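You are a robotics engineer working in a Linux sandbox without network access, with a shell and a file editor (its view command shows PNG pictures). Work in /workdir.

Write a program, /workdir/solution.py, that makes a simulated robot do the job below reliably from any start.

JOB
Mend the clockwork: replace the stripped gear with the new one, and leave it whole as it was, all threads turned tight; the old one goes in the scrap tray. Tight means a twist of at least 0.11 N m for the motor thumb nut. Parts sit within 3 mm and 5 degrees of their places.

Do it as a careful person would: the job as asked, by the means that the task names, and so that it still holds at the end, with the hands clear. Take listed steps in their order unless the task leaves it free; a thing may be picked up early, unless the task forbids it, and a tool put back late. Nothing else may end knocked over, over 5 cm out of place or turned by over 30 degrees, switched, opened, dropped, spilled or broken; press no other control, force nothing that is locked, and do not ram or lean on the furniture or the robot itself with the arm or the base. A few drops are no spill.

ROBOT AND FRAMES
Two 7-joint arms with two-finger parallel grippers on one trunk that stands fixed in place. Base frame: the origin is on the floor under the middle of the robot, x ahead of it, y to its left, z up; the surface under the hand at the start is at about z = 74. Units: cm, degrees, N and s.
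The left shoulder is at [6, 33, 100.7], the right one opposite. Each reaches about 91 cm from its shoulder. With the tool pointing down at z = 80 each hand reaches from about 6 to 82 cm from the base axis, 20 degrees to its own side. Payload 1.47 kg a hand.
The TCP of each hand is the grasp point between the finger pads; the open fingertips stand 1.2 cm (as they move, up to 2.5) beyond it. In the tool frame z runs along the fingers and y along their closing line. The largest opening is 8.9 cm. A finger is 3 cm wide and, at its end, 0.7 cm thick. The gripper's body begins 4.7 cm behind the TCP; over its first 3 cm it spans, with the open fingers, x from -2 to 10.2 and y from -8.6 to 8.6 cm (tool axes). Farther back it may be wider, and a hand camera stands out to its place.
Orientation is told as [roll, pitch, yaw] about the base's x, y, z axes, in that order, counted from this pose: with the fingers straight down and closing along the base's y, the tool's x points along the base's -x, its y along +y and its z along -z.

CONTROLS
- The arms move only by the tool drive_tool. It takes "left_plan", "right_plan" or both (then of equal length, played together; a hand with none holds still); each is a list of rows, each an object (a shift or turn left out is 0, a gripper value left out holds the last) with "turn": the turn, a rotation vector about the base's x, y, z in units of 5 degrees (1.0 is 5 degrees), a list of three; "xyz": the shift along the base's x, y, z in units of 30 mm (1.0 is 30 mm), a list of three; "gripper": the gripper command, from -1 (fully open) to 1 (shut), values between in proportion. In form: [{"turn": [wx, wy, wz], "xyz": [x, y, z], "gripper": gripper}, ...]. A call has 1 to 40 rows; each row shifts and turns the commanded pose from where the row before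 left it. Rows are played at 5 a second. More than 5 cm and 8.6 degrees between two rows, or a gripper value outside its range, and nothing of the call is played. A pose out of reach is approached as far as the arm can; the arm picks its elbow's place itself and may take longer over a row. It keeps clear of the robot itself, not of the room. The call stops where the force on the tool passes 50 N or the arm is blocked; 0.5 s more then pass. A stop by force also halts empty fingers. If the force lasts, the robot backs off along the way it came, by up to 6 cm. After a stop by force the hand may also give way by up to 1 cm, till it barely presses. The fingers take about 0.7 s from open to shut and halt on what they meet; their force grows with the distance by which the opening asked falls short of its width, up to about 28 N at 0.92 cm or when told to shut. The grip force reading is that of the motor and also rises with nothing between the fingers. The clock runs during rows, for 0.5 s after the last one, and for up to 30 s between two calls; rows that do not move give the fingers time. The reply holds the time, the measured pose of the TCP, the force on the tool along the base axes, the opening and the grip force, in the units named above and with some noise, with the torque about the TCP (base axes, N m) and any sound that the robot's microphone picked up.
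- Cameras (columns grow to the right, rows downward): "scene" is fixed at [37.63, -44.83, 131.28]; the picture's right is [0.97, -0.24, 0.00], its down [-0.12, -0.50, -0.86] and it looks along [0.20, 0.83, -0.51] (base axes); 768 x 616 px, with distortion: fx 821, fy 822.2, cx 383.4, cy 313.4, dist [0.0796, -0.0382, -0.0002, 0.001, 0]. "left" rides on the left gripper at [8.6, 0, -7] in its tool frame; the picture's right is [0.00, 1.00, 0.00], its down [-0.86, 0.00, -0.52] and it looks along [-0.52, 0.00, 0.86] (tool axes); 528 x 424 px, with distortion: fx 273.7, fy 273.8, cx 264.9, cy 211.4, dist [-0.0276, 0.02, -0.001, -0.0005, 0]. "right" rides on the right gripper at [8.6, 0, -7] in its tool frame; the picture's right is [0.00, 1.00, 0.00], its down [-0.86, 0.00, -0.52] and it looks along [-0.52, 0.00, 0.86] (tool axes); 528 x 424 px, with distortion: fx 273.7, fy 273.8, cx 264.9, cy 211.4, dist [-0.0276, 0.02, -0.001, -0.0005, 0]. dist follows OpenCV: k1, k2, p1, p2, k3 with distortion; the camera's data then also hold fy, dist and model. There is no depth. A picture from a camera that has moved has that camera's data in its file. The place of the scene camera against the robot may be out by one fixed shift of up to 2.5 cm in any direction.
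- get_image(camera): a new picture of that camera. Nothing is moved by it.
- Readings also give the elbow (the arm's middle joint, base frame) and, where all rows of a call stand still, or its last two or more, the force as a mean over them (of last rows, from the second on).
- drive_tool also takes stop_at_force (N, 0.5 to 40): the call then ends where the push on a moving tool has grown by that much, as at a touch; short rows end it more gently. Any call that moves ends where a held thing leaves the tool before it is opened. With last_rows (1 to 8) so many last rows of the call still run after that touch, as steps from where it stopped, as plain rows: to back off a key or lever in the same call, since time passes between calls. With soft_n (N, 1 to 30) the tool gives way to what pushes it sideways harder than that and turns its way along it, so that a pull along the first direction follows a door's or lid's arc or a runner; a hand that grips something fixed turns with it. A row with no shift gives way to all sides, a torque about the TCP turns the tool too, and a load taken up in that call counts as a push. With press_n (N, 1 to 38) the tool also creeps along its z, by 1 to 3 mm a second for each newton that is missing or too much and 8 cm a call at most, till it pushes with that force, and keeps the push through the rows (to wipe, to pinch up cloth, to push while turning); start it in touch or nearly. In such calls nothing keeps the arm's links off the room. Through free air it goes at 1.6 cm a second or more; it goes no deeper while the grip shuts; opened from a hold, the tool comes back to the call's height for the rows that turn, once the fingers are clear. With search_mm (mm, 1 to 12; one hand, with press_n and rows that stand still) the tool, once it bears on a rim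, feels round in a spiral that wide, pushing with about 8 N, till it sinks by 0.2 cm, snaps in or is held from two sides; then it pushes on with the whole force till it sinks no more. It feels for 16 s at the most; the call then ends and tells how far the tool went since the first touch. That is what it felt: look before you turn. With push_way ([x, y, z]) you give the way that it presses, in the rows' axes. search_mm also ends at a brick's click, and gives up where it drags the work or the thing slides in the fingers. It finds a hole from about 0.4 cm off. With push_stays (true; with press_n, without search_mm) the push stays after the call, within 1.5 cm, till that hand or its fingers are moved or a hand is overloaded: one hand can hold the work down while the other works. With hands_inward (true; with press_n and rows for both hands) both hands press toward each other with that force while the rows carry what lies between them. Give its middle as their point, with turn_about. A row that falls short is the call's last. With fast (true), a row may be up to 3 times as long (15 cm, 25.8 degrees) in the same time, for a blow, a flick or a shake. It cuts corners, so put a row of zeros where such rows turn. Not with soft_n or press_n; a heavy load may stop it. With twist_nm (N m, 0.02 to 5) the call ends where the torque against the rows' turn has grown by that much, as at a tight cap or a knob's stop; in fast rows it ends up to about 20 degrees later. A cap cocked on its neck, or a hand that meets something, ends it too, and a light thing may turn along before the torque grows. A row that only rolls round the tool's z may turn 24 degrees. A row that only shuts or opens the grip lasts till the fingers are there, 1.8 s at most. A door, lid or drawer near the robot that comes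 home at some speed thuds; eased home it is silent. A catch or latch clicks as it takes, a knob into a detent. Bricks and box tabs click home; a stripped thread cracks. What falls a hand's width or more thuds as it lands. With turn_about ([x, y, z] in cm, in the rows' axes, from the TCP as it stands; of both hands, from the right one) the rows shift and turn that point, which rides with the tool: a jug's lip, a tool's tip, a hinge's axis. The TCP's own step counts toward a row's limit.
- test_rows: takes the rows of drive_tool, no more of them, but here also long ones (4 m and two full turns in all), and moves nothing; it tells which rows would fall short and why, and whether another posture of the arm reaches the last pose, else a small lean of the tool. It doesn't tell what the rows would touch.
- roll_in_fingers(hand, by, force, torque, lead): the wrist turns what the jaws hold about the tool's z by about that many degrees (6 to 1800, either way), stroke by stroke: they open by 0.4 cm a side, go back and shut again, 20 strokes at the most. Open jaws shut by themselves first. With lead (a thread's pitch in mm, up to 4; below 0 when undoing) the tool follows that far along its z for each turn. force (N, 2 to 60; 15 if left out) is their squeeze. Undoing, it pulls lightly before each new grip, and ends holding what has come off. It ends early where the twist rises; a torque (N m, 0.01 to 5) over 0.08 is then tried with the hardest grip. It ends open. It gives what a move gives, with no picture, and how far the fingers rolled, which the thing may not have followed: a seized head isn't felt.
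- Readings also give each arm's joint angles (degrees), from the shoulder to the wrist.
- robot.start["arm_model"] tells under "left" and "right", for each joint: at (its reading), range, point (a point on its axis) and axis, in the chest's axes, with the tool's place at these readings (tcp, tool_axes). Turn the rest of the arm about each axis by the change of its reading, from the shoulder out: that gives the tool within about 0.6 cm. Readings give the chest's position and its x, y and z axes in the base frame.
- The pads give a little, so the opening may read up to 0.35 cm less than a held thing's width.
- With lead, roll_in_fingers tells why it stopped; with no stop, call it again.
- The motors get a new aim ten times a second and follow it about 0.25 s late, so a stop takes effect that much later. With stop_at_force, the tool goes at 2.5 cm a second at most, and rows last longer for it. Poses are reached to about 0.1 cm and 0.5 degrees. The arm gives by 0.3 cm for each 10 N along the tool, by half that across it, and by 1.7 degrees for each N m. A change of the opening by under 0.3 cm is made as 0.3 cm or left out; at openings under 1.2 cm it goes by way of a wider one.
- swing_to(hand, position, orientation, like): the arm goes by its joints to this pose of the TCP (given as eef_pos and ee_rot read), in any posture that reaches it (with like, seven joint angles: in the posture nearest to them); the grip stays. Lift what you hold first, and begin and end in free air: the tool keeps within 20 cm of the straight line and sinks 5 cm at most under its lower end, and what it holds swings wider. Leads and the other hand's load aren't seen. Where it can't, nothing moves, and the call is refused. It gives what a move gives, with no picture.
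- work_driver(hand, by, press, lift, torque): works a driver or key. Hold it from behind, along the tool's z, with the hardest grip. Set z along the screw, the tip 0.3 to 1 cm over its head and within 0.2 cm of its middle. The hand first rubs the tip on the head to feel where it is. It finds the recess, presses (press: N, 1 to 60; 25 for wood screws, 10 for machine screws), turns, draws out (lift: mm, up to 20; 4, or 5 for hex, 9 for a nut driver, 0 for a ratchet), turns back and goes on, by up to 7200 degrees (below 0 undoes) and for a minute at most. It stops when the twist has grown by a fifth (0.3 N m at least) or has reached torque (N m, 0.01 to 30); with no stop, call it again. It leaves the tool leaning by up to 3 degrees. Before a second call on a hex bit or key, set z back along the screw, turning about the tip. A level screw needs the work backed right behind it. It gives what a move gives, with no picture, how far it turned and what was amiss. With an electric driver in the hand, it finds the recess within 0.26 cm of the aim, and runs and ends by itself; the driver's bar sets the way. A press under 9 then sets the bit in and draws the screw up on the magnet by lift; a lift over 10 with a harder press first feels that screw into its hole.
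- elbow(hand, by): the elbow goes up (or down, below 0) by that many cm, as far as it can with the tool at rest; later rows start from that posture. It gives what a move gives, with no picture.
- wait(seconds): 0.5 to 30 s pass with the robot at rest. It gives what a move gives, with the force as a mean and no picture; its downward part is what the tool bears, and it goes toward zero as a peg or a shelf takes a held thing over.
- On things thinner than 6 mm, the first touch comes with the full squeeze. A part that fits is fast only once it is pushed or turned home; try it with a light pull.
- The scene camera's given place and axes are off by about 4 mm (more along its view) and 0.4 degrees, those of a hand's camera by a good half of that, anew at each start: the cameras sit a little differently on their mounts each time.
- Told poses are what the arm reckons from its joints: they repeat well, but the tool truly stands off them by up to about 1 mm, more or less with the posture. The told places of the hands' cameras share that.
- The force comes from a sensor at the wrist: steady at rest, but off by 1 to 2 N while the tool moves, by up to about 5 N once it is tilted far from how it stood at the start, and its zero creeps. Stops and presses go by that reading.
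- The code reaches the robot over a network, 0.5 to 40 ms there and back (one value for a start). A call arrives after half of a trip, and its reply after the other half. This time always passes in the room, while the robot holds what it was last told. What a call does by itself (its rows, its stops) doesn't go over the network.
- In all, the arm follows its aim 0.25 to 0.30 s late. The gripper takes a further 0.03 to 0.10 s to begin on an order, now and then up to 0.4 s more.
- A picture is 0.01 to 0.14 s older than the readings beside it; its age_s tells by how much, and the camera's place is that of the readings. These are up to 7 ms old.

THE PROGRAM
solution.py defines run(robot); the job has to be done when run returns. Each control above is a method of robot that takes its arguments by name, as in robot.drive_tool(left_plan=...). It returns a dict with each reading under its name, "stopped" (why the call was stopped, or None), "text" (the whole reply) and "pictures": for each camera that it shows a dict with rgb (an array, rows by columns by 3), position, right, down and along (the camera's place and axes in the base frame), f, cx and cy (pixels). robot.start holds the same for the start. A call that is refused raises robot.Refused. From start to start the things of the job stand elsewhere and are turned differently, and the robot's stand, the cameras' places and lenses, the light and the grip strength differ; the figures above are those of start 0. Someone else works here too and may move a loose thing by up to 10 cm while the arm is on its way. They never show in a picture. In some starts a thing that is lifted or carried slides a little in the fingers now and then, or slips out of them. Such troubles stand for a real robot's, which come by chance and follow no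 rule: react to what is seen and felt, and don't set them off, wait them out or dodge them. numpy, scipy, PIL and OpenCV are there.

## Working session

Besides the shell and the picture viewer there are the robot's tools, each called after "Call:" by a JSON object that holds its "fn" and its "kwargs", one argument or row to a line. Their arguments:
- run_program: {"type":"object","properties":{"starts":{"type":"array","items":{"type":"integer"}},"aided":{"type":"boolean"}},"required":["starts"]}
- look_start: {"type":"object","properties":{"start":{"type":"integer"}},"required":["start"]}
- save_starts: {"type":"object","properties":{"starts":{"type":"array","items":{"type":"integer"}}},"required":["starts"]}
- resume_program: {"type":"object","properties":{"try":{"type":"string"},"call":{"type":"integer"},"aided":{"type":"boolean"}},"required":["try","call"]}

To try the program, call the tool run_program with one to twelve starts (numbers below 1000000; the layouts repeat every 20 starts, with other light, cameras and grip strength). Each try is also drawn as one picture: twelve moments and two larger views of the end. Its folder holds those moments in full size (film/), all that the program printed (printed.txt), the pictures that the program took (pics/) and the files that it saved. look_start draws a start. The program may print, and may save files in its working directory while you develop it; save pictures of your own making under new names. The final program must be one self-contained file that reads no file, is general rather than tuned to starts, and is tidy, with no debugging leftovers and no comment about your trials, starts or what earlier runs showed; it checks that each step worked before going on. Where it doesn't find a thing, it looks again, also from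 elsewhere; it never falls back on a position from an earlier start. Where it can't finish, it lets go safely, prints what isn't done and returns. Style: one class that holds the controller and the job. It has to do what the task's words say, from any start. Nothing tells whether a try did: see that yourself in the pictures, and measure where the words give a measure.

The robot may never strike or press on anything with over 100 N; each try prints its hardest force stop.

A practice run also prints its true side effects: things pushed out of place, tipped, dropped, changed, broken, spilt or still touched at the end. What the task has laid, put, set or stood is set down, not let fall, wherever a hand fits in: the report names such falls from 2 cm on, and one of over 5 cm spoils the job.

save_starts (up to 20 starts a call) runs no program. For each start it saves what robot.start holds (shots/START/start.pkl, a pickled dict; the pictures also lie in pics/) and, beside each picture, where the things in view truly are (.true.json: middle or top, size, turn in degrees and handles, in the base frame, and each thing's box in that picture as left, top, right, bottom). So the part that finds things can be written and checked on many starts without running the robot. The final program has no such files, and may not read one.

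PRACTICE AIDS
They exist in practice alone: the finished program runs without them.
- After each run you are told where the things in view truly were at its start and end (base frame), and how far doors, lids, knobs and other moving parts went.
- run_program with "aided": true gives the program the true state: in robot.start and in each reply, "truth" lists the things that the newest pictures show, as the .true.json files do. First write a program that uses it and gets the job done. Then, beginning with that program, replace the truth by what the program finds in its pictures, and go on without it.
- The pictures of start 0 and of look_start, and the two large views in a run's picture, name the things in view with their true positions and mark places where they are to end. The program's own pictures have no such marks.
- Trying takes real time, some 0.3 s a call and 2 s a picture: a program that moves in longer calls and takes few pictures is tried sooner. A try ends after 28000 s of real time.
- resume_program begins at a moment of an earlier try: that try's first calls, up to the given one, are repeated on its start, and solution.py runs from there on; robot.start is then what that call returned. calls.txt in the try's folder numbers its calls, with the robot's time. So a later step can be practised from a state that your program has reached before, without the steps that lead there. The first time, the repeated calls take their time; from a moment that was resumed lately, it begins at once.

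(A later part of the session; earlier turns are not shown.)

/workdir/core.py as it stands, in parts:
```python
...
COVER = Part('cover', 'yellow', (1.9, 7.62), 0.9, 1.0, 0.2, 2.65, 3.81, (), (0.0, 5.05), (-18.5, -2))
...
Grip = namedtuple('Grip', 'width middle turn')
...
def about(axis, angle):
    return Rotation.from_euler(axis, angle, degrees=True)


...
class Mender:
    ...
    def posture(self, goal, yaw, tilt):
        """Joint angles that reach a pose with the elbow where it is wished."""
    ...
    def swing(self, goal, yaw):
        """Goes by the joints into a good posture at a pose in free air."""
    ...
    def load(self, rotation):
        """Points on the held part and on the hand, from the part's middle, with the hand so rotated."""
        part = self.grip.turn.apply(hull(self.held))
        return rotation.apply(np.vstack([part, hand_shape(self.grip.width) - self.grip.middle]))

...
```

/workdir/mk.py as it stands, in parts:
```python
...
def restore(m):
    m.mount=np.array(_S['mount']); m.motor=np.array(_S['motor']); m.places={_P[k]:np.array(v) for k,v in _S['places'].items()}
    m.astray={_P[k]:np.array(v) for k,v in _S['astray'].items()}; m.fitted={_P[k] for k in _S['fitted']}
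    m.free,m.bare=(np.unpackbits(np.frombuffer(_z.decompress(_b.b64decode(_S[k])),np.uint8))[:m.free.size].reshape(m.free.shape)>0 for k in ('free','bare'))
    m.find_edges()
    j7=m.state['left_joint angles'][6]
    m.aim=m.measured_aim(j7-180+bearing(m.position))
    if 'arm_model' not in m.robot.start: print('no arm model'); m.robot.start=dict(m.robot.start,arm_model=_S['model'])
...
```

View /workdir/runs/024_start56/film.png

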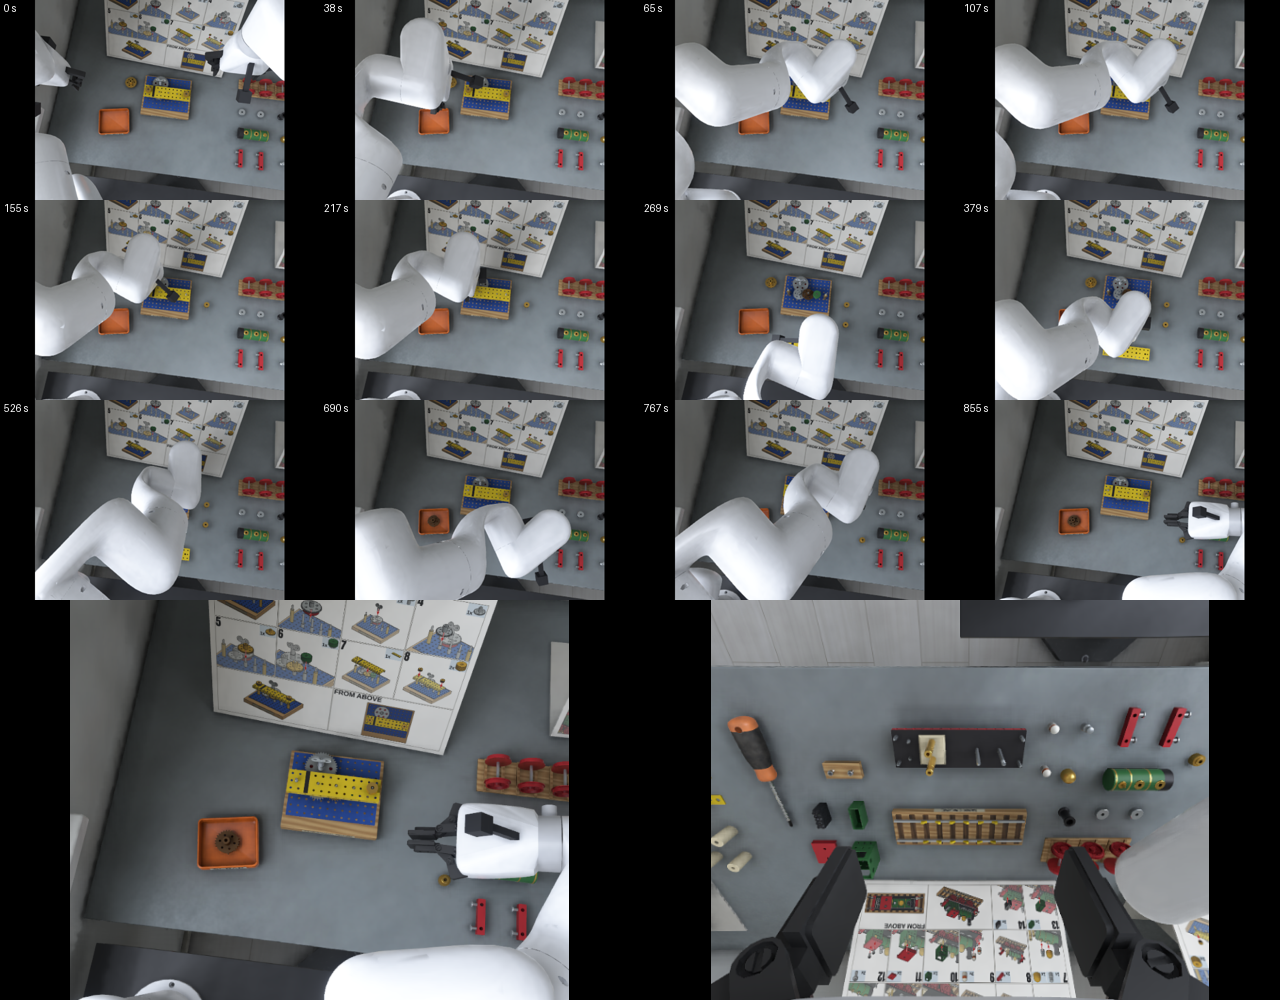

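```bash
cd /workdir && grep -c "posture was kept" runs/023*/printed.txt; d=runs/023_start56; sed -n 160,262p $d/log.txt | sed -e 's/F \[[^]]*\] T [-0-9.]* //' | cut -c1-170
```

```text
runs/023_start0/printed.txt:0
runs/023_start1/printed.txt:0
runs/023_start16/printed.txt:1
runs/023_start2/printed.txt:0
runs/023_start25/printed.txt:0
runs/023_start26/printed.txt:0
runs/023_start27/printed.txt:0
runs/023_start29/printed.txt:1
runs/023_start3/printed.txt:0
runs/023_start4/printed.txt:0
runs/023_start56/printed.txt:3
runs/023_start9/printed.txt:6
#151 drive_tool/move/lift 264.5 [45.34, 10.4, 86.44] [0.0, 0.1, -90.0] g 3.8 28.0 el 19 j7 97  
#152 drive_tool/move/cross 266.3 [34.12, 9.14, 86.53] [0.0, 0.1, -90.0] g 3.8 28.0 el 22 j7 102  
#153 drive_tool/move/cross 267.7 [26.83, 8.35, 86.52] [0.0, 0.1, -90.0] g 3.8 27.3 el 24 j7 106  
#154 drive_tool/move/set_down 268.7 [26.84, 8.35, 86.51] [0.0, 0.1, -90.0] g 3.8 28.0 el 24 j7 106  
#155 drive_tool/move/set_down 270.1 [26.79, 8.38, 79.3] [0.2, -0.1, -90.0] g 3.8 27.8 el 22 j7 103  
#156 drive_tool/move/lower 273.8 [26.72, 8.38, 76.71] [0.2, 0.0, -89.9] g 3.8 27.8 el 21 j7 102 stopped in row 16 (left hand): the force on the tool changed by as much as
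#157 drive_tool/move/lower 274.8 [26.74, 8.37, 76.7] [0.2, 0.0, -89.9] g 3.8 27.5 el 21 j7 102 stopped in row 3 (left hand): the force on the tool changed by as much as w
   > set down 0.0
#158 drive_tool/set_jaws/let_go 275.8 [26.74, 8.37, 76.7] [0.2, 0.0, -89.9] g 4.96 0.0 el 21 j7 102  
#159 drive_tool/move/lift 277.0 [26.72, 8.38, 78.69] [-0.3, -0.1, -89.9] g 4.96 0.0 el 22 j7 103  
#160 drive_tool/move/lift 278.6 [26.75, 8.41, 86.51] [-0.3, -0.1, -90.0] g 4.96 0.0 el 24 j7 106  
#161 drive_tool/move/cross 280.2 [35.36, 8.36, 86.57] [-0.4, -0.1, -90.0] g 3.76 0.0 el 22 j7 103  
#162 drive_tool/move/cross 281.8 [45.27, 8.27, 86.5] [-0.4, -0.1, -90.0] g 3.76 0.0 el 19 j7 100  
#163 drive_tool/move/cross 282.7 [45.27, 8.28, 86.49] [-0.3, -0.1, -90.0] g 3.76 0.0 el 19 j7 100  
#164 PIC 12 approach/take_seated/lift_off
   > spot governor 0.94 [45.29  8.11  0.  ]
#165 drive_tool/move/grasp 284.1 [45.31, 8.36, 83.6] [-0.4, -0.1, -90.0] g 3.76 0.0 el 17 j7 97  
#166 drive_tool/move/lower 286.7 [45.33, 8.33, 81.51] [-0.3, -0.1, -90.0] g 3.76 0.0 el 16 j7 95  
#167 drive_tool/set_jaws/close_on 287.9 [45.34, 8.32, 81.52] [-0.3, -0.1, -90.0] g 2.6 27.8 el 16 j7 95  
#168 drive_tool/move/lift 288.9 [45.3, 8.33, 81.78] [-0.3, -0.1, -90.0] g 2.6 28.2 el 16 j7 95  
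#169 drive_tool/move/lift 290.0 [45.3, 8.33, 82.35] [-0.3, -0.1, -90.0] g 2.6 27.2 el 17 j7 96  
#170 drive_tool/move/lift 291.3 [45.32, 8.36, 83.53] [-0.3, -0.1, -89.9] g 1.36 0.0 el 17 j7 97 stopped in row 5 (left hand): the held thing left the tool; the commanded 
   > SETBACK the governor slipped out of the fingers
#171 drive_tool/set_jaws/back_off 292.5 [45.3, 8.34, 83.56] [-0.3, -0.1, -89.9] g 3.76 0.1 el 18 j7 97  
#172 drive_tool/move/lift 293.9 [45.33, 8.37, 86.48] [-0.3, -0.1, -90.0] g 3.76 0.0 el 19 j7 100  
#173 drive_tool/move/cross 295.1 [44.87, 10.3, 86.5] [0.1, -0.1, -77.0] g 8.88 0.0 el 19 j7 110  
#174 PIC 13 circle/locate/recover
#175 drive_tool/move/cross 298.0 [47.15, 9.05, 86.54] [0.0, -0.2, -157.3] g 8.88 0.1 el 22 j7 38  
#176 PIC 14 circle/locate/recover
#177 drive_tool/move/cross 300.9 [46.33, 6.72, 86.53] [-0.2, 0.2, 122.8] g 8.88 0.1 el 23 j7 -34  
#178 PIC 15 circle/locate/recover
#179 drive_tool/move/cross 303.8 [43.88, 6.96, 86.5] [0.0, -0.2, 42.7] g 8.88 0.0 el 26 j7 -107  
#180 PIC 16 circle/locate/recover
   > scan 0.56 [45.32  8.16 78.9 ]
   > fits [(3575, 11), (3574, 8), (3573, 5), (3573, 7), (3572, 5), (3571, 8), (3570, 11), (3569, 9), (3569, 4)]
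   > outline 0.89 [45.287  8.372 79.301] [ 0.002 -0.185  0.983]
#181 drive_tool/move/cross 309.8 [44.53, 7.67, 86.49] [0.0, 0.0, 142.5] g 3.8 0.1 el 25 j7 -12  
#182 drive_tool/move/cross 313.4 [45.2, 8.26, 86.52] [0.1, 0.0, -110.9] g 3.8 0.0 el 23 j7 89  
#183 drive_tool/move/cross 314.8 [45.35, 8.3, 86.55] [0.2, 0.0, -90.0] g 3.8 0.0 el 22 j7 108  
#184 PIC 17 approach/take_seated/lift_off
   > spot governor 0.94 [45.32  8.1   0.  ]
#185 drive_tool/move/grasp 316.1 [45.37, 8.34, 83.71] [0.0, 0.1, -90.1] g 3.8 0.1 el 20 j7 104  
#186 drive_tool/move/lower 318.7 [45.33, 8.31, 81.5] [0.0, 0.1, -90.1] g 3.8 0.2 el 19 j7 101  
#187 drive_tool/set_jaws/close_on 319.7 [45.33, 8.31, 81.51] [0.0, 0.1, -90.1] g 2.6 28.0 el 19 j7 101  
#188 drive_tool/move/lift 320.4 [45.34, 8.33, 81.82] [0.0, 0.1, -90.0] g 2.6 27.5 el 19 j7 101  
#189 drive_tool/move/lift 321.4 [45.34, 8.33, 81.82] [0.0, 0.1, -90.0] g 3.4 0.0 el 19 j7 101  
#190 drive_tool/move/lift 322.5 [45.34, 8.33, 81.82] [0.0, 0.1, -90.0] g 3.4 0.0 el 19 j7 101  
#191 drive_tool/move/lift 323.2 [45.34, 8.33, 81.82] [0.0, 0.1, -90.0] g 3.4 0.0 el 19 j7 101  
   > SETBACK the governor slipped out of the fingers
#192 drive_tool/move/lift 325.0 [45.36, 8.34, 86.49] [0.0, 0.1, -90.0] g 3.4 0.1 el 22 j7 107  
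#193 drive_tool/move/cross 326.2 [44.87, 10.24, 86.49] [0.0, 0.1, -77.1] g 8.88 0.1 el 24 j7 120  
#194 PIC 18 circle/locate/recover
#195 drive_tool/move/cross 329.1 [47.21, 9.04, 86.57] [-0.1, -0.2, -157.1] g 8.88 0.0 el 23 j7 42  
#196 PIC 19 circle/locate/recover
#197 drive_tool/move/cross 332.0 [46.44, 6.65, 86.49] [0.0, -0.2, 123.1] g 8.88 0.2 el 24 j7 -32  
#198 PIC 20 circle/locate/recover
#199 drive_tool/move/cross 334.9 [43.79, 6.93, 86.53] [-0.1, -0.1, 42.8] g 8.88 0.0 el 27 j7 -107  
#200 PIC 21 circle/locate/recover
   > scan 0.56 [45.34  8.13 78.9 ]
   > fits [(3555, 2), (3553, 7), (3551, 6), (3549, 5), (3549, 8), (3546, 8), (3545, 6), (3542, 8), (3542, 3)]
   > outline 0.88 [45.335  8.357 79.254] [-0.014 -0.026  1.   ]
#201 drive_tool/move/cross 340.9 [44.51, 7.57, 86.54] [-0.1, -0.2, 141.1] g 3.8 0.0 el 26 j7 -11  
#202 drive_tool/move/cross 344.3 [45.1, 8.18, 86.57] [0.0, -0.2, -116.4] g 3.8 0.1 el 25 j7 87  
#203 drive_tool/move/cross 345.9 [45.32, 8.35, 86.5] [0.0, -0.2, -89.7] g 3.8 0.0 el 24 j7 112  
#204 PIC 22 approach/take_seated/lift_off
   > spot governor 0.94 [45.33  8.11  0.  ]
#205 drive_tool/move/grasp 347.2 [45.29, 8.38, 83.64] [0.0, -0.1, -89.7] g 3.8 0.1 el 22 j7 108  
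#206 drive_tool/move/lower 349.8 [45.31, 8.37, 81.52] [0.0, -0.1, -89.7] g 3.8 0.1 el 21 j7 105  
#207 drive_tool/set_jaws/close_on 351.0 [45.3, 8.36, 81.52] [0.0, -0.1, -89.7] g 2.6 28.3 el 21 j7 105  
#208 drive_tool/move/lift 352.0 [45.29, 8.35, 81.82] [0.0, -0.1, -89.8] g 2.6 28.3 el 21 j7 105  
#209 drive_tool/move/lift 353.1 [45.29, 8.36, 82.3] [0.0, -0.1, -89.7] g 2.6 28.3 el 21 j7 106  
#210 drive_tool/move/lift 355.3 [45.28, 8.37, 84.27] [0.0, -0.2, -89.8] g 2.6 28.2 el 23 j7 109  
#211 drive_tool/move/lift 356.8 [45.28, 8.4, 86.53] [0.0, -0.2, -89.7] g 2.6 27.9 el 24 j7 112  
#212 drive_tool/move/cross 358.4 [36.79, 9.29, 86.52] [0.0, -0.1, -89.8] g 2.6 27.3 el 36 j7 138  
#213 drive_tool/move/lift 359.7 [36.72, 9.33, 92.62] [0.0, -0.1, -89.7] g 2.6 27.6 el 40 j7 142  
#214 drive_tool/move/tuck_elbow 361.2 [36.74, 9.33, 86.46] [0.0, -0.1, -89.7] g 2.6 28.0 el 36 j7 138  
#215 drive_tool/move/cross 362.4 [33.83, 9.65, 86.49] [0.0, -0.1, -89.7] g 2.6 27.8 el 39 j7 145  
#216 free_elbow/tuck_elbow/cross 363.5 [33.81, 9.66, 86.46] [0.0, -0.1, -89.8] g 2.6 27.7 el 36 j7 139  
#217 drive_tool/move/lift 364.9 [33.79, 9.65, 92.51] [0.0, -0.1, -89.7] g 2.6 27.5 el 40 j7 141  
#218 drive_tool/move/tuck_elbow 366.3 [33.77, 9.67, 86.48] [0.0, -0.1, -89.7] g 2.6 27.4 el 37 j7 139  
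#219 free_elbow/tuck_elbow/travel 367.2 [33.78, 9.65, 86.52] [0.0, -0.1, -89.7] g 2.6 28.3 el 37 j7 139  
#220 drive_tool/move/lift 368.6 [33.8, 9.69, 92.53] [0.0, -0.1, -89.7] g 2.6 28.1 el 40 j7 141  
#221 drive_tool/move/tuck_elbow 370.0 [33.81, 9.65, 86.48] [0.0, -0.2, -89.7] g 2.6 28.4 el 37 j7 139  
#222 drive_tool/move/set_down 371.0 [33.82, 9.64, 86.47] [0.0, -0.1, -89.7] g 2.6 28.2 el 37 j7 139  
#223 drive_tool/move/set_down 372.4 [33.84, 9.67, 79.88] [0.0, -0.1, -89.7] g 2.6 27.9 el 30 j7 132  
#224 drive_tool/move/lower 376.1 [33.87, 9.63, 77.38] [0.0, -0.2, -89.8] g 2.6 27.8 el 27 j7 125 stopped in row 16 (left hand): the force on the tool changed by as much a
#225 drive_tool/move/lower 377.1 [33.87, 9.63, 77.38] [0.0, -0.2, -89.7] g 2.6 28.0 el 27 j7 125 stopped in row 2 (left hand): the force on the tool changed by as much as
   > set down 0.06
#226 drive_tool/set_jaws/let_go 378.1 [33.86, 9.63, 77.38] [0.0, -0.1, -89.8] g 3.8 0.0 el 27 j7 125  
#227 drive_tool/move/lift 379.2 [33.79, 9.67, 79.37] [0.0, 0.3, -89.8] g 3.8 0.1 el 30 j7 131  
#228 drive_tool/move/lift 380.6 [33.82, 9.64, 86.46] [0.0, 0.3, -89.8] g 3.8 0.1 el 37 j7 142  
#229 drive_tool/move/cross 381.8 [36.82, 10.0, 86.48] [0.0, 0.3, -89.8] g 2.48 0.1 el 35 j7 136  
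#230 drive_tool/move/lift 383.2 [36.8, 10.06, 92.47] [0.0, 0.3, -89.8] g 2.48 0.0 el 39 j7 138  
#231 swing/tuck_elbow/cross 385.6 [36.78, 10.03, 92.53] [-0.2, -0.3, -89.8] g 2.48 0.1 el 21 j7 99  
#232 drive_tool/move/tuck_elbow 386.9 [36.8, 10.07, 86.5] [0.2, 0.4, -89.8] g 2.48 0.0 el 21 j7 100  
#233 drive_tool/move/cross 388.5 [45.34, 11.21, 86.42] [0.2, 0.4, -89.9] g 2.48 0.0 el 19 j7 97  
#234 PIC 23 approach/take_seated/lift_off
   > spot stripped gear 0.81 [45.29 11.22  0.  ]
#235 drive_tool/move/grasp 389.9 [45.34, 11.19, 83.63] [0.2, 0.4, -89.9] g 2.48 0.0 el 18 j7 94  
#236 drive_tool/move/lower 392.7 [45.3, 11.18, 81.41] [0.2, 0.4, -89.9] g 2.48 0.2 el 17 j7 92  
#237 drive_tool/set_jaws/close_on 393.6 [45.3, 11.19, 81.4] [0.2, 0.4, -89.9] g 1.28 28.0 el 17 j7 92  
#238 drive_tool/move/lift 394.6 [45.3, 11.16, 81.7] [0.2, 0.4, -89.9] g 1.28 28.1 el 17 j7 92  
#239 drive_tool/move/lift 395.8 [45.35, 11.2, 82.17] [0.2, 0.4, -89.9] g 1.28 28.2 el 17 j7 92  
```

```bash
cd /workdir && for s in 9 16 29; do d=runs/023_start$s; echo == $s; python3 - $d <<'E'
import sys,re
L=open(sys.argv[1]+'/log.txt').read().split('\n')
idx=[i for i in range(1,len(L)-1) if 'move/tuck_elbow' in L[i] and 'swing' not in L[i-1]]
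shown=set()
for i in idx:
    for k in range(i-7,i+1):
        if k not in shown:
            shown.add(k); print(re.sub(r'F \[[^]]*\] T [-0-9.]* ','',L[k])[:140])
E
done
```

```text
== 9
#170 drive_tool/move/lift 292.0 [45.23, 10.45, 81.97] [0.1, 0.0, -90.1] g 3.81 28.2 el 21 j7 101  
#171 drive_tool/move/lift 293.1 [45.21, 10.37, 82.51] [0.2, 0.0, -90.1] g 3.81 27.4 el 21 j7 102  
#172 drive_tool/move/lift 295.3 [45.2, 10.39, 84.42] [0.2, 0.0, -90.1] g 3.81 28.1 el 22 j7 104  
#173 drive_tool/move/lift 296.5 [45.22, 10.37, 86.49] [0.1, 0.0, -90.1] g 3.81 27.2 el 24 j7 108  
#174 drive_tool/move/cross 298.1 [36.71, 9.54, 86.47] [0.1, 0.0, -90.1] g 3.81 27.5 el 38 j7 143  
#175 free_elbow/tuck_elbow/cross 299.2 [36.74, 9.53, 86.46] [0.1, 0.0, -90.1] g 3.81 27.9 el 35 j7 137  
#176 drive_tool/move/lift 300.6 [36.66, 9.55, 92.54] [0.1, 0.0, -90.1] g 3.81 27.8 el 40 j7 141  
#177 drive_tool/move/tuck_elbow 302.0 [36.7, 9.56, 86.46] [0.1, 0.0, -90.1] g 3.81 28.7 el 36 j7 137  
#178 drive_tool/move/cross 303.2 [33.74, 9.24, 86.46] [0.1, 0.0, -90.1] g 3.81 27.3 el 38 j7 144  
#179 free_elbow/tuck_elbow/cross 304.5 [33.75, 9.24, 86.44] [0.1, 0.1, -90.1] g 3.81 28.2 el 35 j7 135  
#180 drive_tool/move/lift 305.9 [33.73, 9.23, 92.53] [0.1, 0.0, -90.1] g 3.81 27.9 el 39 j7 140  
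#181 drive_tool/move/tuck_elbow 307.3 [33.75, 9.28, 86.41] [0.1, 0.1, -90.1] g 3.81 27.5 el 36 j7 138  
#182 drive_tool/move/cross 308.5 [30.76, 8.89, 86.45] [0.1, 0.1, -90.1] g 3.81 27.8 el 38 j7 144  
#183 free_elbow/tuck_elbow/cross 309.4 [30.79, 8.9, 86.45] [0.1, 0.1, -90.1] g 3.81 28.6 el 38 j7 144  
#184 drive_tool/move/lift 310.8 [30.76, 8.87, 92.52] [0.1, 0.0, -90.1] g 3.81 28.2 el 41 j7 145  
#185 drive_tool/move/tuck_elbow 312.2 [30.73, 8.91, 86.44] [0.1, 0.1, -90.1] g 3.81 28.3 el 38 j7 144  
#186 drive_tool/move/cross 313.4 [27.82, 8.6, 86.54] [0.1, 0.0, -90.1] g 3.81 28.2 el 39 j7 148  
#187 free_elbow/tuck_elbow/cross 314.3 [27.83, 8.61, 86.53] [0.1, 0.1, -90.1] g 3.81 27.8 el 39 j7 148  
#188 drive_tool/move/lift 315.7 [27.79, 8.6, 92.55] [0.1, 0.0, -90.1] g 3.81 27.1 el 42 j7 149  
#189 drive_tool/move/tuck_elbow 317.1 [27.77, 8.62, 86.48] [0.1, 0.1, -90.1] g 3.81 28.3 el 40 j7 148  
#190 drive_tool/move/cross 318.1 [26.75, 8.5, 86.51] [0.1, 0.1, -90.1] g 3.81 28.0 el 40 j7 150  
#191 free_elbow/tuck_elbow/cross 319.0 [26.75, 8.5, 86.51] [0.1, 0.1, -90.1] g 3.81 27.2 el 40 j7 150  
#192 drive_tool/move/lift 320.4 [26.73, 8.5, 92.52] [0.1, 0.1, -90.1] g 3.81 28.4 el 43 j7 151  
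#193 drive_tool/move/tuck_elbow 321.9 [26.78, 8.49, 86.54] [0.1, 0.1, -90.1] g 3.81 28.1 el 40 j7 150  
#194 free_elbow/tuck_elbow/travel 322.7 [26.78, 8.48, 86.52] [0.1, 0.1, -90.1] g 3.81 27.7 el 40 j7 150  
#195 drive_tool/move/lift 324.1 [26.75, 8.5, 92.56] [0.1, 0.1, -90.1] g 3.81 27.7 el 43 j7 150  
#196 drive_tool/move/tuck_elbow 325.6 [26.71, 8.49, 86.5] [0.1, 0.1, -90.1] g 3.81 28.0 el 40 j7 150  
== 16
#282 drive_tool/move/lower 440.4 [35.71, 16.89, 77.33] [-0.1, -0.1, -180.0] g 3.84 0.1 el 30 j7 28  
#283 drive_tool/set_jaws/close_on 441.4 [35.71, 16.89, 77.34] [-0.1, -0.1, -180.0] g 2.59 27.9 el 30 j7 28  
#284 drive_tool/move/lift 442.7 [35.78, 16.92, 78.9] [-0.1, -0.1, -180.0] g 2.59 27.6 el 30 j7 22  
#285 drive_tool/move/lift 444.3 [35.68, 16.92, 86.57] [-0.1, -0.1, -180.0] g 2.59 27.6 el 28 j7 12  
#286 drive_tool/move/cross 446.4 [40.89, 12.29, 86.58] [0.0, -0.1, -132.2] g 2.59 28.1 el 28 j7 71  
#287 drive_tool/move/cross 448.4 [45.26, 8.32, 86.49] [-0.1, -0.1, -90.0] g 2.59 28.0 el 33 j7 133  
#288 drive_tool/move/lift 449.7 [45.29, 8.31, 92.5] [-0.1, 0.0, -90.1] g 2.59 27.8 el 31 j7 125  
#289 drive_tool/move/tuck_elbow 451.1 [45.25, 8.25, 86.49] [-0.1, -0.1, -90.1] g 2.59 27.8 el 33 j7 134  
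== 29
#199 drive_tool/move/lift 343.4 [45.38, 10.36, 81.93] [-0.1, -0.1, -90.4] g 3.8 27.5 el 20 j7 100  
#200 drive_tool/move/lift 344.6 [45.34, 10.36, 82.45] [-0.1, -0.1, -90.5] g 3.8 28.0 el 21 j7 100  
#201 drive_tool/move/lift 346.7 [45.45, 10.28, 84.5] [-0.1, -0.1, -90.4] g 3.8 28.4 el 22 j7 103  
#202 drive_tool/move/lift 347.9 [45.45, 10.36, 86.5] [-0.1, -0.1, -90.4] g 3.8 27.9 el 24 j7 106  
#203 drive_tool/move/cross 349.4 [35.75, 9.39, 86.5] [-0.4, 0.0, -90.4] g 3.8 27.6 el 39 j7 144  
#204 free_elbow/tuck_elbow/cross 350.4 [35.77, 9.38, 86.48] [-0.4, 0.1, -90.5] g 3.8 27.3 el 37 j7 140  
#205 drive_tool/move/lift 351.8 [35.8, 9.35, 92.48] [-0.3, 0.0, -90.5] g 3.8 28.1 el 41 j7 144  
#206 drive_tool/move/tuck_elbow 353.1 [35.82, 9.41, 86.44] [-0.3, 0.0, -90.5] g 3.8 27.7 el 37 j7 140  
```

```bash
cd /workdir && d=runs/023_start29; cat $d/printed.txt | cut -c1-200; grep -n "SETBACK\|> outline\|> plan\|> scan" $d/log.txt | cut -c1-200
```

```text
INJECT second thumb nut at [-4.5 -5.1 12.5] 
the second thumb nut slipped out of the fingers
INJECT cover at [-0.  -1.2  8.5] 
the cover slipped out of the fingers
the posture was kept: it found no way there; nothing moved
INJECT second thumb nut at [-0.9  3.8 12.5] refit
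the second thumb nut slipped out of the fingers
the fingers met something on their way to the second thumb nut
the fingers met something on their way to the second thumb nut
the fingers met something on their way to the second thumb nut
the fingers met something on their way to the second thumb nut
the fingers met something on their way to the second thumb nut
The clockwork is mended.
136:   > SETBACK the second thumb nut slipped out of the fingers
149:   > scan 0.75 [40.87  6.18 76.8 ]
151:   > outline 0.96 [40.9    6.351 76.676] [0.053 0.014 0.999]
152:   > plan 0.12 (np.float64(-165.55303637482598), array([ 0.465, -1.805, -0.   ])) [-0.3   0.    0.55] 5 [-0.  0.  1.]
184:   > scan 0.82 [37.526 -2.403 74.7  ]
186:   > outline 0.64 [37.41  -2.356 74.71 ] [0.029 0.042 0.999]
200:   > SETBACK the cover slipped out of the fingers
210:   > scan 0.45 [45.19  7.93 79.6 ]
212:   > outline 0.91 [45.362 11.53  79.974] [0.05  0.001 0.999]
448:   > SETBACK the second thumb nut slipped out of the fingers
461:   > scan 0.53 [44.69 15.59 80.3 ]
463:   > outline 0.92 [44.515 15.459 80.81 ] [-0.054  0.059  0.997]
464:   > plan 0.18 (np.float64(-62.75757151997573), array([ 1.037, -0.805,  0.   ])) [0.5  0.   0.45] 5 [0. 0. 1.]
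475:   > SETBACK the fingers met something on their way to the second thumb nut
488:   > scan 0.53 [44.715 15.459 80.3  ]
490:   > outline 0.92 [44.514 15.479 80.821] [-0.024  0.044  0.999]
491:   > plan 0.37 (np.float64(-241.3521102434588), array([10.65 ,  5.818, -0.   ])) [-1.1   0.    0.45] -15 [ 0. -0.  1.]
497:   > SETBACK the fingers met something on their way to the second thumb nut
511:   > scan 0.53 [44.714 15.479 80.3  ]
513:   > outline 0.92 [44.516 15.471 80.805] [-0.055  0.046  0.997]
514:   > plan 0.42 (np.float64(-235.19332439334462), array([ 1.445, -0.293, -0.   ])) [-0.9   0.    0.45] -5 [-0.  0.  1.]
520:   > SETBACK the fingers met something on their way to the second thumb nut
535:   > scan 0.52 [44.716 15.471 80.3  ]
537:   > outline 0.91 [44.507 15.477 80.819] [-0.02   0.007  1.   ]
538:   > plan 0.29 (np.float64(-243.36043907822807), array([-0.385, -1.161, -0.   ])) [-0.5   0.    0.45] 0 [ 0. -0.  1.]
544:   > SETBACK the fingers met something on their way to the second thumb nut
562:   > scan 0.53 [44.707 15.477 80.3  ]
564:   > outline 0.92 [44.507 15.472 80.79 ] [-0.06   0.05   0.997]
565:   > plan 0.35 (np.float64(-234.36154847496724), array([ 1.219, -0.552,  0.   ])) [-0.9   0.    0.45] -5 [ 0. -0.  1.]
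571:   > SETBACK the fingers met something on their way to the second thumb nut
586:   > scan 0.54 [44.707 15.472 80.3  ]
588:   > outline 0.92 [44.519 15.479 80.798] [-0.073  0.018  0.997]
589:   > plan 0.5 (np.float64(-268.99474251432406), array([-16.017,  -4.52 ,   0.   ])) [1.1  0.   0.35] 15 [-0. -0.  1.]
618:   > scan 0.82 [37.25  -2.582 74.7  ]
620:   > outline 0.64 [37.266 -2.46  74.678] [0.013 0.04  0.999]
```

```bash
cd /workdir && d=runs/023_start29; sed -n '462,478p;489,499p;512,522p;536,546p;563,572p;587,605p' $d/log.txt | cut -c1-200; grep "thumb nut" $d/calls.txt | head -2; python3 - <<'E'
import pickle,glob
for f in sorted(glob.glob('/workdir/runs/023_start29/*circle*.pkl'))[-30:-4:4]:
    o=pickle.load(open(f,'rb'))
    print(f[-40:],o['motor'],[(t.get('centre'),t.get('tilt')) for t in o.get('truth',[]) if 'thumb' in t['name']])
E
```

```text
   > fits [(3576, 5), (3575, 5), (3565, 4), (3554, 6), (3492, 177), (3487, 176), (3470, 177), (3443, 175), (2971, 77)]
   > outline 0.92 [44.515 15.459 80.81 ] [-0.054  0.059  0.997]
   > plan 0.18 (np.float64(-62.75757151997573), array([ 1.037, -0.805,  0.   ])) [0.5  0.   0.45] 5 [0. 0. 1.]
#405 drive_tool/move/cross 659.7 [43.48, 14.44, 86.4] [0.0, -0.1, 122.7] F [-0.3, 0.6, -0.6] T 0.02 g 3.08 0.0 el 32 j7 -28  
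#406 drive_tool/move/cross 662.5 [43.79, 14.98, 86.41] [-0.2, 0.0, -164.6] F [-0.5, 0.6, -0.3] T 0.02 g 3.08 0.0 el 32 j7 43  
#407 drive_tool/move/cross 665.2 [44.08, 15.56, 86.42] [-0.2, -0.2, -90.8] F [-0.5, 0.5, -0.1] T 0.02 g 3.08 0.1 el 32 j7 116  
#408 drive_tool/move/cross 666.8 [44.26, 15.87, 86.46] [-0.2, -0.2, -62.8] F [0.1, 0.5, -0.6] T 0.03 g 3.08 0.1 el 32 j7 143  
#409 drive_tool/move/lift 668.1 [44.23, 15.9, 92.49] [-0.2, -0.2, -62.8] F [-0.1, 0.2, -0.3] T 0.02 g 3.08 0.1 el 38 j7 152  
#410 swing/tuck_elbow/travel 670.0 [44.25, 15.79, 92.57] [0.2, 0.2, -62.8] F [-0.1, 0.9, -0.5] T 0.02 g 3.08 0.1 el 21 j7 120  
#411 drive_tool/move/tuck_elbow 671.4 [44.27, 15.96, 86.39] [-0.2, -0.1, -62.8] F [-0.1, 0.8, -0.2] T 0.02 g 3.08 0.1 el 22 j7 121  
#412 drive_tool/move/cross 672.3 [44.25, 15.94, 86.49] [0.7, 0.4, -62.8] F [-0.2, 0.2, -0.2] T 0.02 g 3.08 0.0 el 22 j7 122  
#413 drive_tool/move/lower 674.7 [44.27, 15.91, 83.86] [0.8, 0.4, -62.8] F [-1.0, -0.2, 1.6] T 0.02 g 3.08 0.1 el 21 j7 121 stopped in row 9 (left hand): the force on the tool changed by as much as wa
#414 drive_tool/move/lower 675.7 [44.29, 15.99, 83.86] [0.9, 0.4, -62.6] F [0.1, 0.6, -0.4] T 0.02 g 3.08 0.0 el 21 j7 121 stopped in row 2 (left hand): the force on the tool changed by as much as was
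   > SETBACK the fingers met something on their way to the second thumb nut
#415 drive_tool/move/lift 677.0 [44.27, 15.9, 86.5] [1.3, 0.6, -62.6] F [-0.2, 0.0, -0.7] T 0.02 g 3.08 0.1 el 22 j7 122  
#416 drive_tool/move/cross 678.2 [43.78, 17.32, 86.54] [0.2, -0.2, -69.5] F [-0.1, 0.3, -0.3] T 0.02 g 8.84 0.0 el 23 j7 114  
#417 PIC 49 circle/locate/recover
   > fits [(3518, 3), (3513, 3), (3509, 6), (3385, 180), (3381, 176), (3379, 176), (3375, 178), (2933, 82), (2933, 82)]
   > outline 0.92 [44.514 15.479 80.821] [-0.024  0.044  0.999]
   > plan 0.37 (np.float64(-241.3521102434588), array([10.65 ,  5.818, -0.   ])) [-1.1   0.    0.45] -15 [ 0. -0.  1.]
#427 drive_tool/move/cross 698.9 [44.15, 16.03, 86.54] [-0.1, 0.2, 115.1] F [0.1, 0.4, -0.2] T 0.02 g 3.04 0.1 el 32 j7 -38  
#428 drive_tool/move/cross 699.9 [44.19, 16.12, 86.54] [-0.1, 0.2, 118.6] F [-0.3, 0.2, -0.1] T 0.02 g 3.04 0.0 el 32 j7 -35  
#429 drive_tool/move/cross 701.0 [44.22, 16.09, 86.45] [0.1, -12.1, 118.4] F [-0.2, 0.7, -0.2] T 0.03 g 3.04 0.1 el 26 j7 -37  
#430 drive_tool/move/lower 703.3 [44.19, 16.0, 83.79] [0.0, -12.0, 118.4] F [0.1, -0.8, 1.3] T 0.0 g 3.04 0.1 el 23 j7 -40 stopped in row 9 (left hand): the force on the tool changed by as much as was
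#431 drive_tool/move/lower 704.3 [44.22, 16.05, 83.8] [0.1, -12.1, 118.4] F [-0.9, 0.3, 1.1] T 0.02 g 3.04 0.1 el 23 j7 -40 stopped in row 2 (left hand): the force on the tool changed by as much as wa
   > SETBACK the fingers met something on their way to the second thumb nut
#432 drive_tool/move/lift 705.6 [44.13, 16.08, 86.45] [0.1, -12.0, 118.4] F [-0.2, 0.2, -0.3] T 0.02 g 3.04 0.1 el 26 j7 -38  
#433 drive_tool/move/cross 708.6 [43.22, 13.98, 86.48] [-0.1, 0.1, 50.5] F [-0.1, 0.2, -0.1] T 0.02 g 8.88 0.1 el 32 j7 -100  
   > fits [(3432, 4), (3427, 3), (3427, 3), (3358, 178), (3344, 178), (3340, 178), (3335, 179), (3312, 174), (2862, 79)]
   > outline 0.92 [44.516 15.471 80.805] [-0.055  0.046  0.997]
   > plan 0.42 (np.float64(-235.19332439334462), array([ 1.445, -0.293, -0.   ])) [-0.9   0.    0.45] -5 [-0.  0.  1.]
#445 drive_tool/move/cross 732.3 [43.98, 16.45, 86.41] [-0.1, 0.0, 162.4] F [-0.2, 0.6, -0.2] T 0.02 g 3.08 0.1 el 30 j7 2  
#446 drive_tool/move/cross 734.1 [44.08, 16.26, 86.49] [-0.2, 0.0, 124.6] F [-0.3, 0.6, -0.5] T 0.02 g 3.08 0.1 el 30 j7 -34  
#447 drive_tool/move/cross 735.0 [44.03, 16.18, 86.5] [-1.0, -0.8, 124.7] F [-0.1, 0.6, 0.2] T 0.02 g 3.08 0.2 el 30 j7 -32  
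#448 drive_tool/move/lower 737.4 [44.01, 16.12, 83.88] [-1.0, -0.9, 124.6] F [-0.8, 0.1, 1.3] T 0.02 g 3.08 0.1 el 32 j7 -25 stopped in row 9 (left hand): the force on the tool changed by as much as w
#449 drive_tool/move/lower 738.3 [44.06, 16.16, 83.88] [-1.0, -0.9, 124.7] F [-0.4, 0.3, 0.1] T 0.01 g 3.08 0.1 el 32 j7 -26 stopped in row 2 (left hand): the force on the tool changed by as much as w
   > SETBACK the fingers met something on their way to the second thumb nut
#450 drive_tool/move/lift 739.7 [44.06, 16.17, 86.5] [-1.2, -1.5, 124.7] F [-0.1, 0.2, 0.0] T 0.01 g 3.08 0.0 el 30 j7 -31  
#451 drive_tool/move/cross 742.5 [43.23, 13.92, 86.49] [0.1, -0.1, 50.5] F [0.0, 0.6, 0.1] T 0.02 g 8.88 0.1 el 30 j7 -104  
   > fits [(3440, 1), (3420, 3), (3390, 8), (3351, 179), (3348, 178), (3348, 179), (3329, 178), (3318, 176), (2898, 78)]
   > outline 0.91 [44.507 15.477 80.819] [-0.02   0.007  1.   ]
   > plan 0.29 (np.float64(-243.36043907822807), array([-0.385, -1.161, -0.   ])) [-0.5   0.    0.45] 0 [ 0. -0.  1.]
#464 drive_tool/move/cross 767.7 [44.26, 16.11, 86.49] [-0.3, 0.1, 123.9] F [-0.3, 0.2, -0.3] T 0.0 g 3.08 0.0 el 30 j7 -35  
#465 drive_tool/move/cross 768.6 [44.31, 15.96, 86.49] [-0.3, 0.1, 116.3] F [-0.4, 0.3, -0.1] T 0.01 g 3.08 0.1 el 30 j7 -42  
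#466 drive_tool/move/cross 769.6 [44.32, 16.05, 86.49] [-1.1, 1.1, 116.4] F [-0.4, 0.2, -0.2] T 0.01 g 3.08 0.0 el 29 j7 -44  
#467 drive_tool/move/lower 771.9 [44.25, 16.05, 83.9] [-1.1, 1.1, 116.4] F [-0.2, 0.2, 0.8] T 0.01 g 3.08 0.2 el 32 j7 -36 stopped in row 9 (left hand): the force on the tool changed by as much as was
#468 drive_tool/move/lower 772.9 [44.26, 16.05, 83.91] [-1.1, 1.0, 116.4] F [-0.6, 0.9, -0.1] T 0.02 g 3.08 0.2 el 32 j7 -36 stopped in row 2 (left hand): the force on the tool changed by as much as w
   > SETBACK the fingers met something on their way to the second thumb nut
#469 drive_tool/move/lift 774.2 [44.29, 16.01, 86.43] [-0.8, 0.6, 116.4] F [-0.3, 0.5, -0.3] T 0.01 g 3.08 0.1 el 30 j7 -43  
#470 drive_tool/move/cross 776.8 [43.28, 13.91, 86.44] [0.2, -0.2, 50.3] F [-0.4, 0.3, -0.2] T 0.02 g 8.88 0.1 el 30 j7 -104  
   > fits [(3575, 4), (3572, 2), (3475, 178), (3470, 179), (3464, 177), (3443, 175), (2970, 82), (2969, 80), (2969, 82)]
   > outline 0.92 [44.507 15.472 80.79 ] [-0.06   0.05   0.997]
   > plan 0.35 (np.float64(-234.36154847496724), array([ 1.219, -0.552,  0.   ])) [-0.9   0.    0.45] -5 [ 0. -0.  1.]
#486 drive_tool/move/cross 805.4 [43.99, 16.18, 86.52] [-0.4, 0.3, 134.9] F [-0.5, 0.5, -0.3] T 0.01 g 3.08 0.0 el 29 j7 -25  
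#487 drive_tool/move/cross 806.5 [43.97, 16.17, 86.52] [-0.4, 0.3, 126.1] F [-0.4, 0.6, -0.5] T 0.02 g 3.08 0.0 el 30 j7 -34  
#488 drive_tool/move/cross 807.5 [44.02, 16.1, 86.55] [-1.5, -0.4, 126.0] F [-0.7, 0.4, 0.0] T 0.02 g 3.08 0.0 el 29 j7 -32  
#489 drive_tool/move/lower 809.8 [44.06, 16.05, 83.89] [-1.6, -0.4, 126.0] F [-0.3, 0.7, -0.3] T 0.01 g 3.08 0.0 el 32 j7 -24 stopped in row 9 (left hand): the force on the tool changed by as much as 
#490 drive_tool/move/lower 810.8 [44.06, 16.14, 83.86] [-1.5, -0.4, 126.0] F [-0.5, 0.1, 0.5] T 0.01 g 3.08 0.0 el 32 j7 -24 stopped in row 2 (left hand): the force on the tool changed by as much as w
   > SETBACK the fingers met something on their way to the second thumb nut
#491 drive_tool/move/lift 812.1 [43.99, 16.12, 86.5] [-0.9, -0.6, 125.9] F [-0.5, 0.3, -0.3] T 0.01 g 3.08 0.1 el 30 j7 -32  
   > fits [(3558, 4), (3550, 1), (3549, 6), (3439, 177), (3438, 179), (3434, 180), (3433, 178), (3419, 176), (2883, 80)]
   > outline 0.92 [44.519 15.479 80.798] [-0.073  0.018  0.997]
   > plan 0.5 (np.float64(-268.99474251432406), array([-16.017,  -4.52 ,   0.   ])) [1.1  0.   0.35] 15 [-0. -0.  1.]
#505 drive_tool/move/cross 839.9 [44.21, 15.57, 86.51] [-0.3, 0.2, 135.7] F [-0.2, 0.5, -0.3] T 0.01 g 3.08 0.1 el 30 j7 -22  
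#506 drive_tool/move/cross 841.8 [44.33, 15.03, 86.53] [-0.3, 0.2, 90.8] F [-0.7, 0.3, -0.2] T 0.03 g 3.08 0.1 el 30 j7 -65  
#507 drive_tool/move/cross 843.2 [44.28, 15.04, 86.52] [-4.3, 16.2, 90.5] F [0.1, 0.7, 0.0] T 0.0 g 3.08 0.1 el 28 j7 -96  
#508 drive_tool/move/lower 845.7 [44.3, 14.98, 83.08] [-4.3, 16.2, 90.5] F [0.1, 0.3, -0.1] T 0.02 g 3.08 0.0 el 31 j7 -92  
#509 drive_tool/set_jaws/close_on 846.7 [44.3, 14.98, 83.07] [-4.3, 16.2, 90.5] F [0.2, 0.4, -0.2] T 0.0 g 1.84 27.7 el 31 j7 -92  
#510 drive_tool/move/lift 847.6 [44.31, 15.01, 83.38] [-4.3, 16.2, 90.5] F [0.1, 0.4, -0.4] T 0.02 g 1.84 27.3 el 31 j7 -93  
#511 drive_tool/move/lift 848.8 [44.32, 15.0, 83.92] [-4.3, 16.2, 90.5] F [-0.1, 0.3, -0.3] T 0.01 g 1.84 27.5 el 30 j7 -94  
#512 drive_tool/move/lift 851.1 [44.29, 15.0, 86.12] [-4.3, 16.2, 90.5] F [0.2, 0.4, 0.1] T 0.0 g 1.84 27.3 el 29 j7 -96  
#513 drive_tool/move/lift 852.4 [44.3, 15.01, 86.44] [-4.3, 16.2, 90.5] F [0.1, 0.5, -0.2] T 0.0 g 1.84 27.2 el 29 j7 -96  
#514 drive_tool/move/cross 854.8 [42.09, 9.82, 86.46] [7.4, 8.7, 146.6] F [-0.1, 0.2, 0.0] T 0.03 g 1.84 27.5 el 26 j7 -29  
#515 drive_tool/move/cross 857.5 [39.51, 3.53, 86.47] [4.9, -1.5, -147.8] F [-0.7, 0.4, -0.3] T 0.04 g 1.84 26.9 el 17 j7 39  
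#516 drive_tool/move/cross 859.9 [37.21, -1.81, 86.42] [-0.3, 0.0, -90.7] F [-0.6, 0.4, -0.3] T 0.02 g 1.84 28.1 el 12 j7 100  
#517 drive_tool/move/cross 861.0 [37.25, -1.84, 86.5] [-0.1, 15.1, -90.7] F [-0.6, 0.2, -0.2] T 0.0 g 1.84 27.7 el 9 j7 108  
#518 drive_tool/move/set_down 862.0 [37.24, -1.84, 86.5] [-0.1, 15.0, -90.7] F [-0.6, 0.2, -0.3] T 0.0 g 1.84 27.2 el 9 j7 108  
#519 drive_tool/move/set_down 863.4 [37.24, -1.79, 79.6] [-0.1, 15.0, -90.7] F [-0.8, 0.4, 0.1] T 0.0 g 1.84 27.3 el 8 j7 107  
#520 drive_tool/move/lower 867.3 [37.26, -1.86, 76.8] [-0.1, 15.0, -90.7] F [-0.8, 0.1, 0.3] T 0.0 g 1.84 27.0 el 7 j7 106 stopped in row 17 (left hand): the force on the tool changed by as much as wa
23_start29/022_circle-locate-recover.pkl [45.40483559 11.54236988 -0.36370906] [([37.4, -2.3, 74.6], 0), ([44.4, -2.4, 74.6], 0)]
23_start29/047_circle-locate-recover.pkl [45.358795   11.56064859 -0.65091231] [([44.5, 15.5, 80.8], 0), ([45.3, 5.4, 80.8], 0)]
23_start29/051_circle-locate-recover.pkl [45.35464068 11.55610007 -0.71030475] [([44.5, 15.5, 80.8], 0), ([45.3, 5.4, 80.8], 0)]
23_start29/055_circle-locate-recover.pkl [45.35674312 11.53570256 -0.68857031] [([44.5, 15.5, 80.8], 0), ([45.3, 5.4, 80.8], 0)]
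23_start29/059_circle-locate-recover.pkl [45.3698863  11.49789173 -0.60640212] [([44.5, 15.5, 80.8], 0), ([45.3, 5.4, 80.8], 0)]
23_start29/063_circle-locate-recover.pkl [45.36287133 11.52593795 -0.62611752] [([44.5, 15.5, 80.8], 0), ([45.3, 5.4, 80.8], 0)]
23_start29/067_circle-locate-recover.pkl [45.3486641  11.52062257 -0.63180934] [([44.5, 15.5, 80.8], 0), ([45.3, 5.4, 80.8], 0)]
```

```bash
cd /workdir && python3 - <<'E'
import glob,re
rows=[]
for f in sorted(glob.glob('runs/02[23]*/log.txt')):
    L=[l for l in open(f).read().split('\n') if l.startswith('#')]
    for i in range(2,len(L)):
        if 'move/tuck_elbow' in L[i] and 'lift' not in L[i]:
            ok='swing' in L[i-1]
            pre=L[i-2] if ok else L[i-1]
            m=re.search(r'g ([\d.]+) ([\d.]+) el (-?\d+) j7 (-?\d+)',pre); m2=re.search(r'el (-?\d+) j7 (-?\d+)',L[i])
            if m and float(m[2])>10: print(f[5:16],L[i].split()[0],'ok' if ok else 'REFUSED',re.search(r'\[[^]]*\] \[[^]]*\]',pre)[0],m[1],m[3],m[4],'->',m2[1],m2[2])
            rows.append((ok,float(m[2])>10))
import collections; print(collections.Counter(rows))
E
```

```text
022_start15 #167 ok [41.05, 14.41, 92.51] [0.1, 0.3, -90.0] 3.8 41 136 -> 23 98
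022_start15 #236 ok [43.65, 24.07, 92.55] [0.0, -0.1, -90.1] 1.29 44 123 -> 27 91
022_start17 #194 ok [40.9, 14.47, 92.49] [0.1, 0.0, -90.4] 3.81 39 129 -> 23 98
022_start49 #189 REFUSED [33.71, 9.8, 92.54] [0.1, 0.2, -90.0] 2.6 44 152 -> 41 150
022_start49 #191 REFUSED [33.72, 9.72, 92.51] [0.1, -0.1, -90.0] 2.6 44 152 -> 41 150
022_start49 #238 REFUSED [42.41, 23.38, 92.5] [0.2, 0.2, -88.9] 1.28 45 128 -> 42 126
022_start49 #245 REFUSED [39.63, 35.55, 92.59] [0.1, 0.0, -86.9] 1.28 42 105 -> 40 104
022_start49 #247 REFUSED [39.61, 35.51, 92.53] [0.2, 0.0, -86.9] 1.28 41 105 -> 40 104
022_start51 #345 ok [45.94, 14.55, 92.51] [-0.1, 0.0, -90.1] 3.81 26 105 -> 21 95
022_start56 #217 REFUSED [33.7, 9.52, 92.51] [-0.1, 0.0, -89.4] 2.6 43 149 -> 39 146
022_start56 #219 REFUSED [33.77, 9.48, 92.58] [-0.1, -0.1, -89.4] 2.6 42 148 -> 39 146
022_start56 #267 REFUSED [40.0, 19.75, 92.47] [-0.1, 0.0, -90.9] 1.28 45 132 -> 42 130
022_start56 #274 REFUSED [34.86, 28.24, 92.56] [0.2, 0.1, -92.8] 1.28 44 113 -> 42 113
022_start56 #276 REFUSED [34.88, 28.26, 92.62] [0.2, 0.1, -92.8] 1.28 44 113 -> 42 113
023_start1/ #176 ok [36.76, 8.35, 92.57] [-0.2, 0.0, -90.1] 3.81 40 144 -> 20 101
023_start16 #289 REFUSED [45.29, 8.31, 92.5] [-0.1, 0.0, -90.1] 2.59 31 125 -> 33 134
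023_start16 #419 ok [45.29, 17.79, 92.53] [0.0, 0.2, -90.4] 1.89 38 123 -> 25 97
023_start25 #150 ok [36.89, 8.45, 92.52] [0.0, 0.0, -90.1] 3.81 34 130 -> 20 101
023_start25 #269 ok [42.91, 20.34, 92.57] [-0.1, 0.0, -90.1] 3.89 40 122 -> 26 94
023_start26 #246 ok [45.43, 27.65, 92.55] [-0.1, 0.0, -90.0] 1.29 40 110 -> 29 89
023_start27 #205 ok [36.73, 8.48, 92.5] [0.1, 0.0, -89.6] 3.8 39 142 -> 20 101
023_start29 #206 REFUSED [35.8, 9.35, 92.48] [-0.3, 0.0, -90.5] 3.8 41 144 -> 37 140
023_start29 #211 ok [32.71, 9.02, 92.52] [-0.3, 0.0, -90.4] 3.8 40 143 -> 20 98
023_start3/ #177 ok [35.91, 9.4, 92.53] [0.1, 0.0, -90.2] 3.81 40 141 -> 20 100
023_start56 #214 REFUSED [36.72, 9.33, 92.62] [0.0, -0.1, -89.7] 2.6 40 142 -> 36 138
023_start56 #218 REFUSED [33.79, 9.65, 92.51] [0.0, -0.1, -89.7] 2.6 40 141 -> 37 139
023_start56 #221 REFUSED [33.8, 9.69, 92.53] [0.0, -0.1, -89.7] 2.6 40 141 -> 37 139
023_start9/ #177 REFUSED [36.66, 9.55, 92.54] [0.1, 0.0, -90.1] 3.81 40 141 -> 36 137
023_start9/ #181 REFUSED [33.73, 9.23, 92.53] [0.1, 0.0, -90.1] 3.81 39 140 -> 36 138
023_start9/ #185 REFUSED [30.76, 8.87, 92.52] [0.1, 0.0, -90.1] 3.81 41 145 -> 38 144
023_start9/ #189 REFUSED [27.79, 8.6, 92.55] [0.1, 0.0, -90.1] 3.81 42 149 -> 40 148
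023_start9/ #193 REFUSED [26.73, 8.5, 92.52] [0.1, 0.1, -90.1] 3.81 43 151 -> 40 150
023_start9/ #196 REFUSED [26.75, 8.5, 92.56] [0.1, 0.1, -90.1] 3.81 43 150 -> 40 150
Counter({(True, False): 136, (False, True): 21, (True, True): 12})
```

```bash
cd /workdir && ls runs/023_start9/*.pkl | sed -n 8,20p; cat > dev/x.py <<'E'
def MAIN(m):
    restore(m)
    m.held=COVER; m.grip=Grip(3.81,np.array([0,0,-1.7]),about('z',90))
    print(m.state['left_joint angles'],m.state['left_elbow'])
    for w in (20,24,28,32,36,32,28,24,20):
        m.elbow_wish=lambda g,y:w
        print(w,m.posture(m.aim[:3],m.yaw,m.lean).round())
        m.swing(m.aim[:3],m.yaw)
        print('   ',m.state['left_joint angles'],m.state['left_elbow'],m.state['clock'])
E
python3 mk.py dev/x.py $(ls runs/023_start9/*lift_off.pkl | head -1)
```

```text
runs/023_start9/008_survey-MAIN.pkl
runs/023_start9/009_approach-take_seated-unscrew.pkl
runs/023_start9/010_approach-take_seated-unscrew.pkl
runs/023_start9/011_approach-take_seated-lift_off.pkl
runs/023_start9/012_circle-locate-recover.pkl
runs/023_start9/013_circle-locate-recover.pkl
runs/023_start9/014_circle-locate-recover.pkl
runs/023_start9/015_circle-locate-recover.pkl
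runs/023_start9/016_approach-take_seated-lift_off.pkl
runs/023_start9/017_approach-take_seated-lift_off.pkl
runs/023_start9/018_approach-take_seated-lift_off.pkl
runs/023_start9/019_find-scrap-remove.pkl
runs/023_start9/020_find-pick_up-fit.pkl
```

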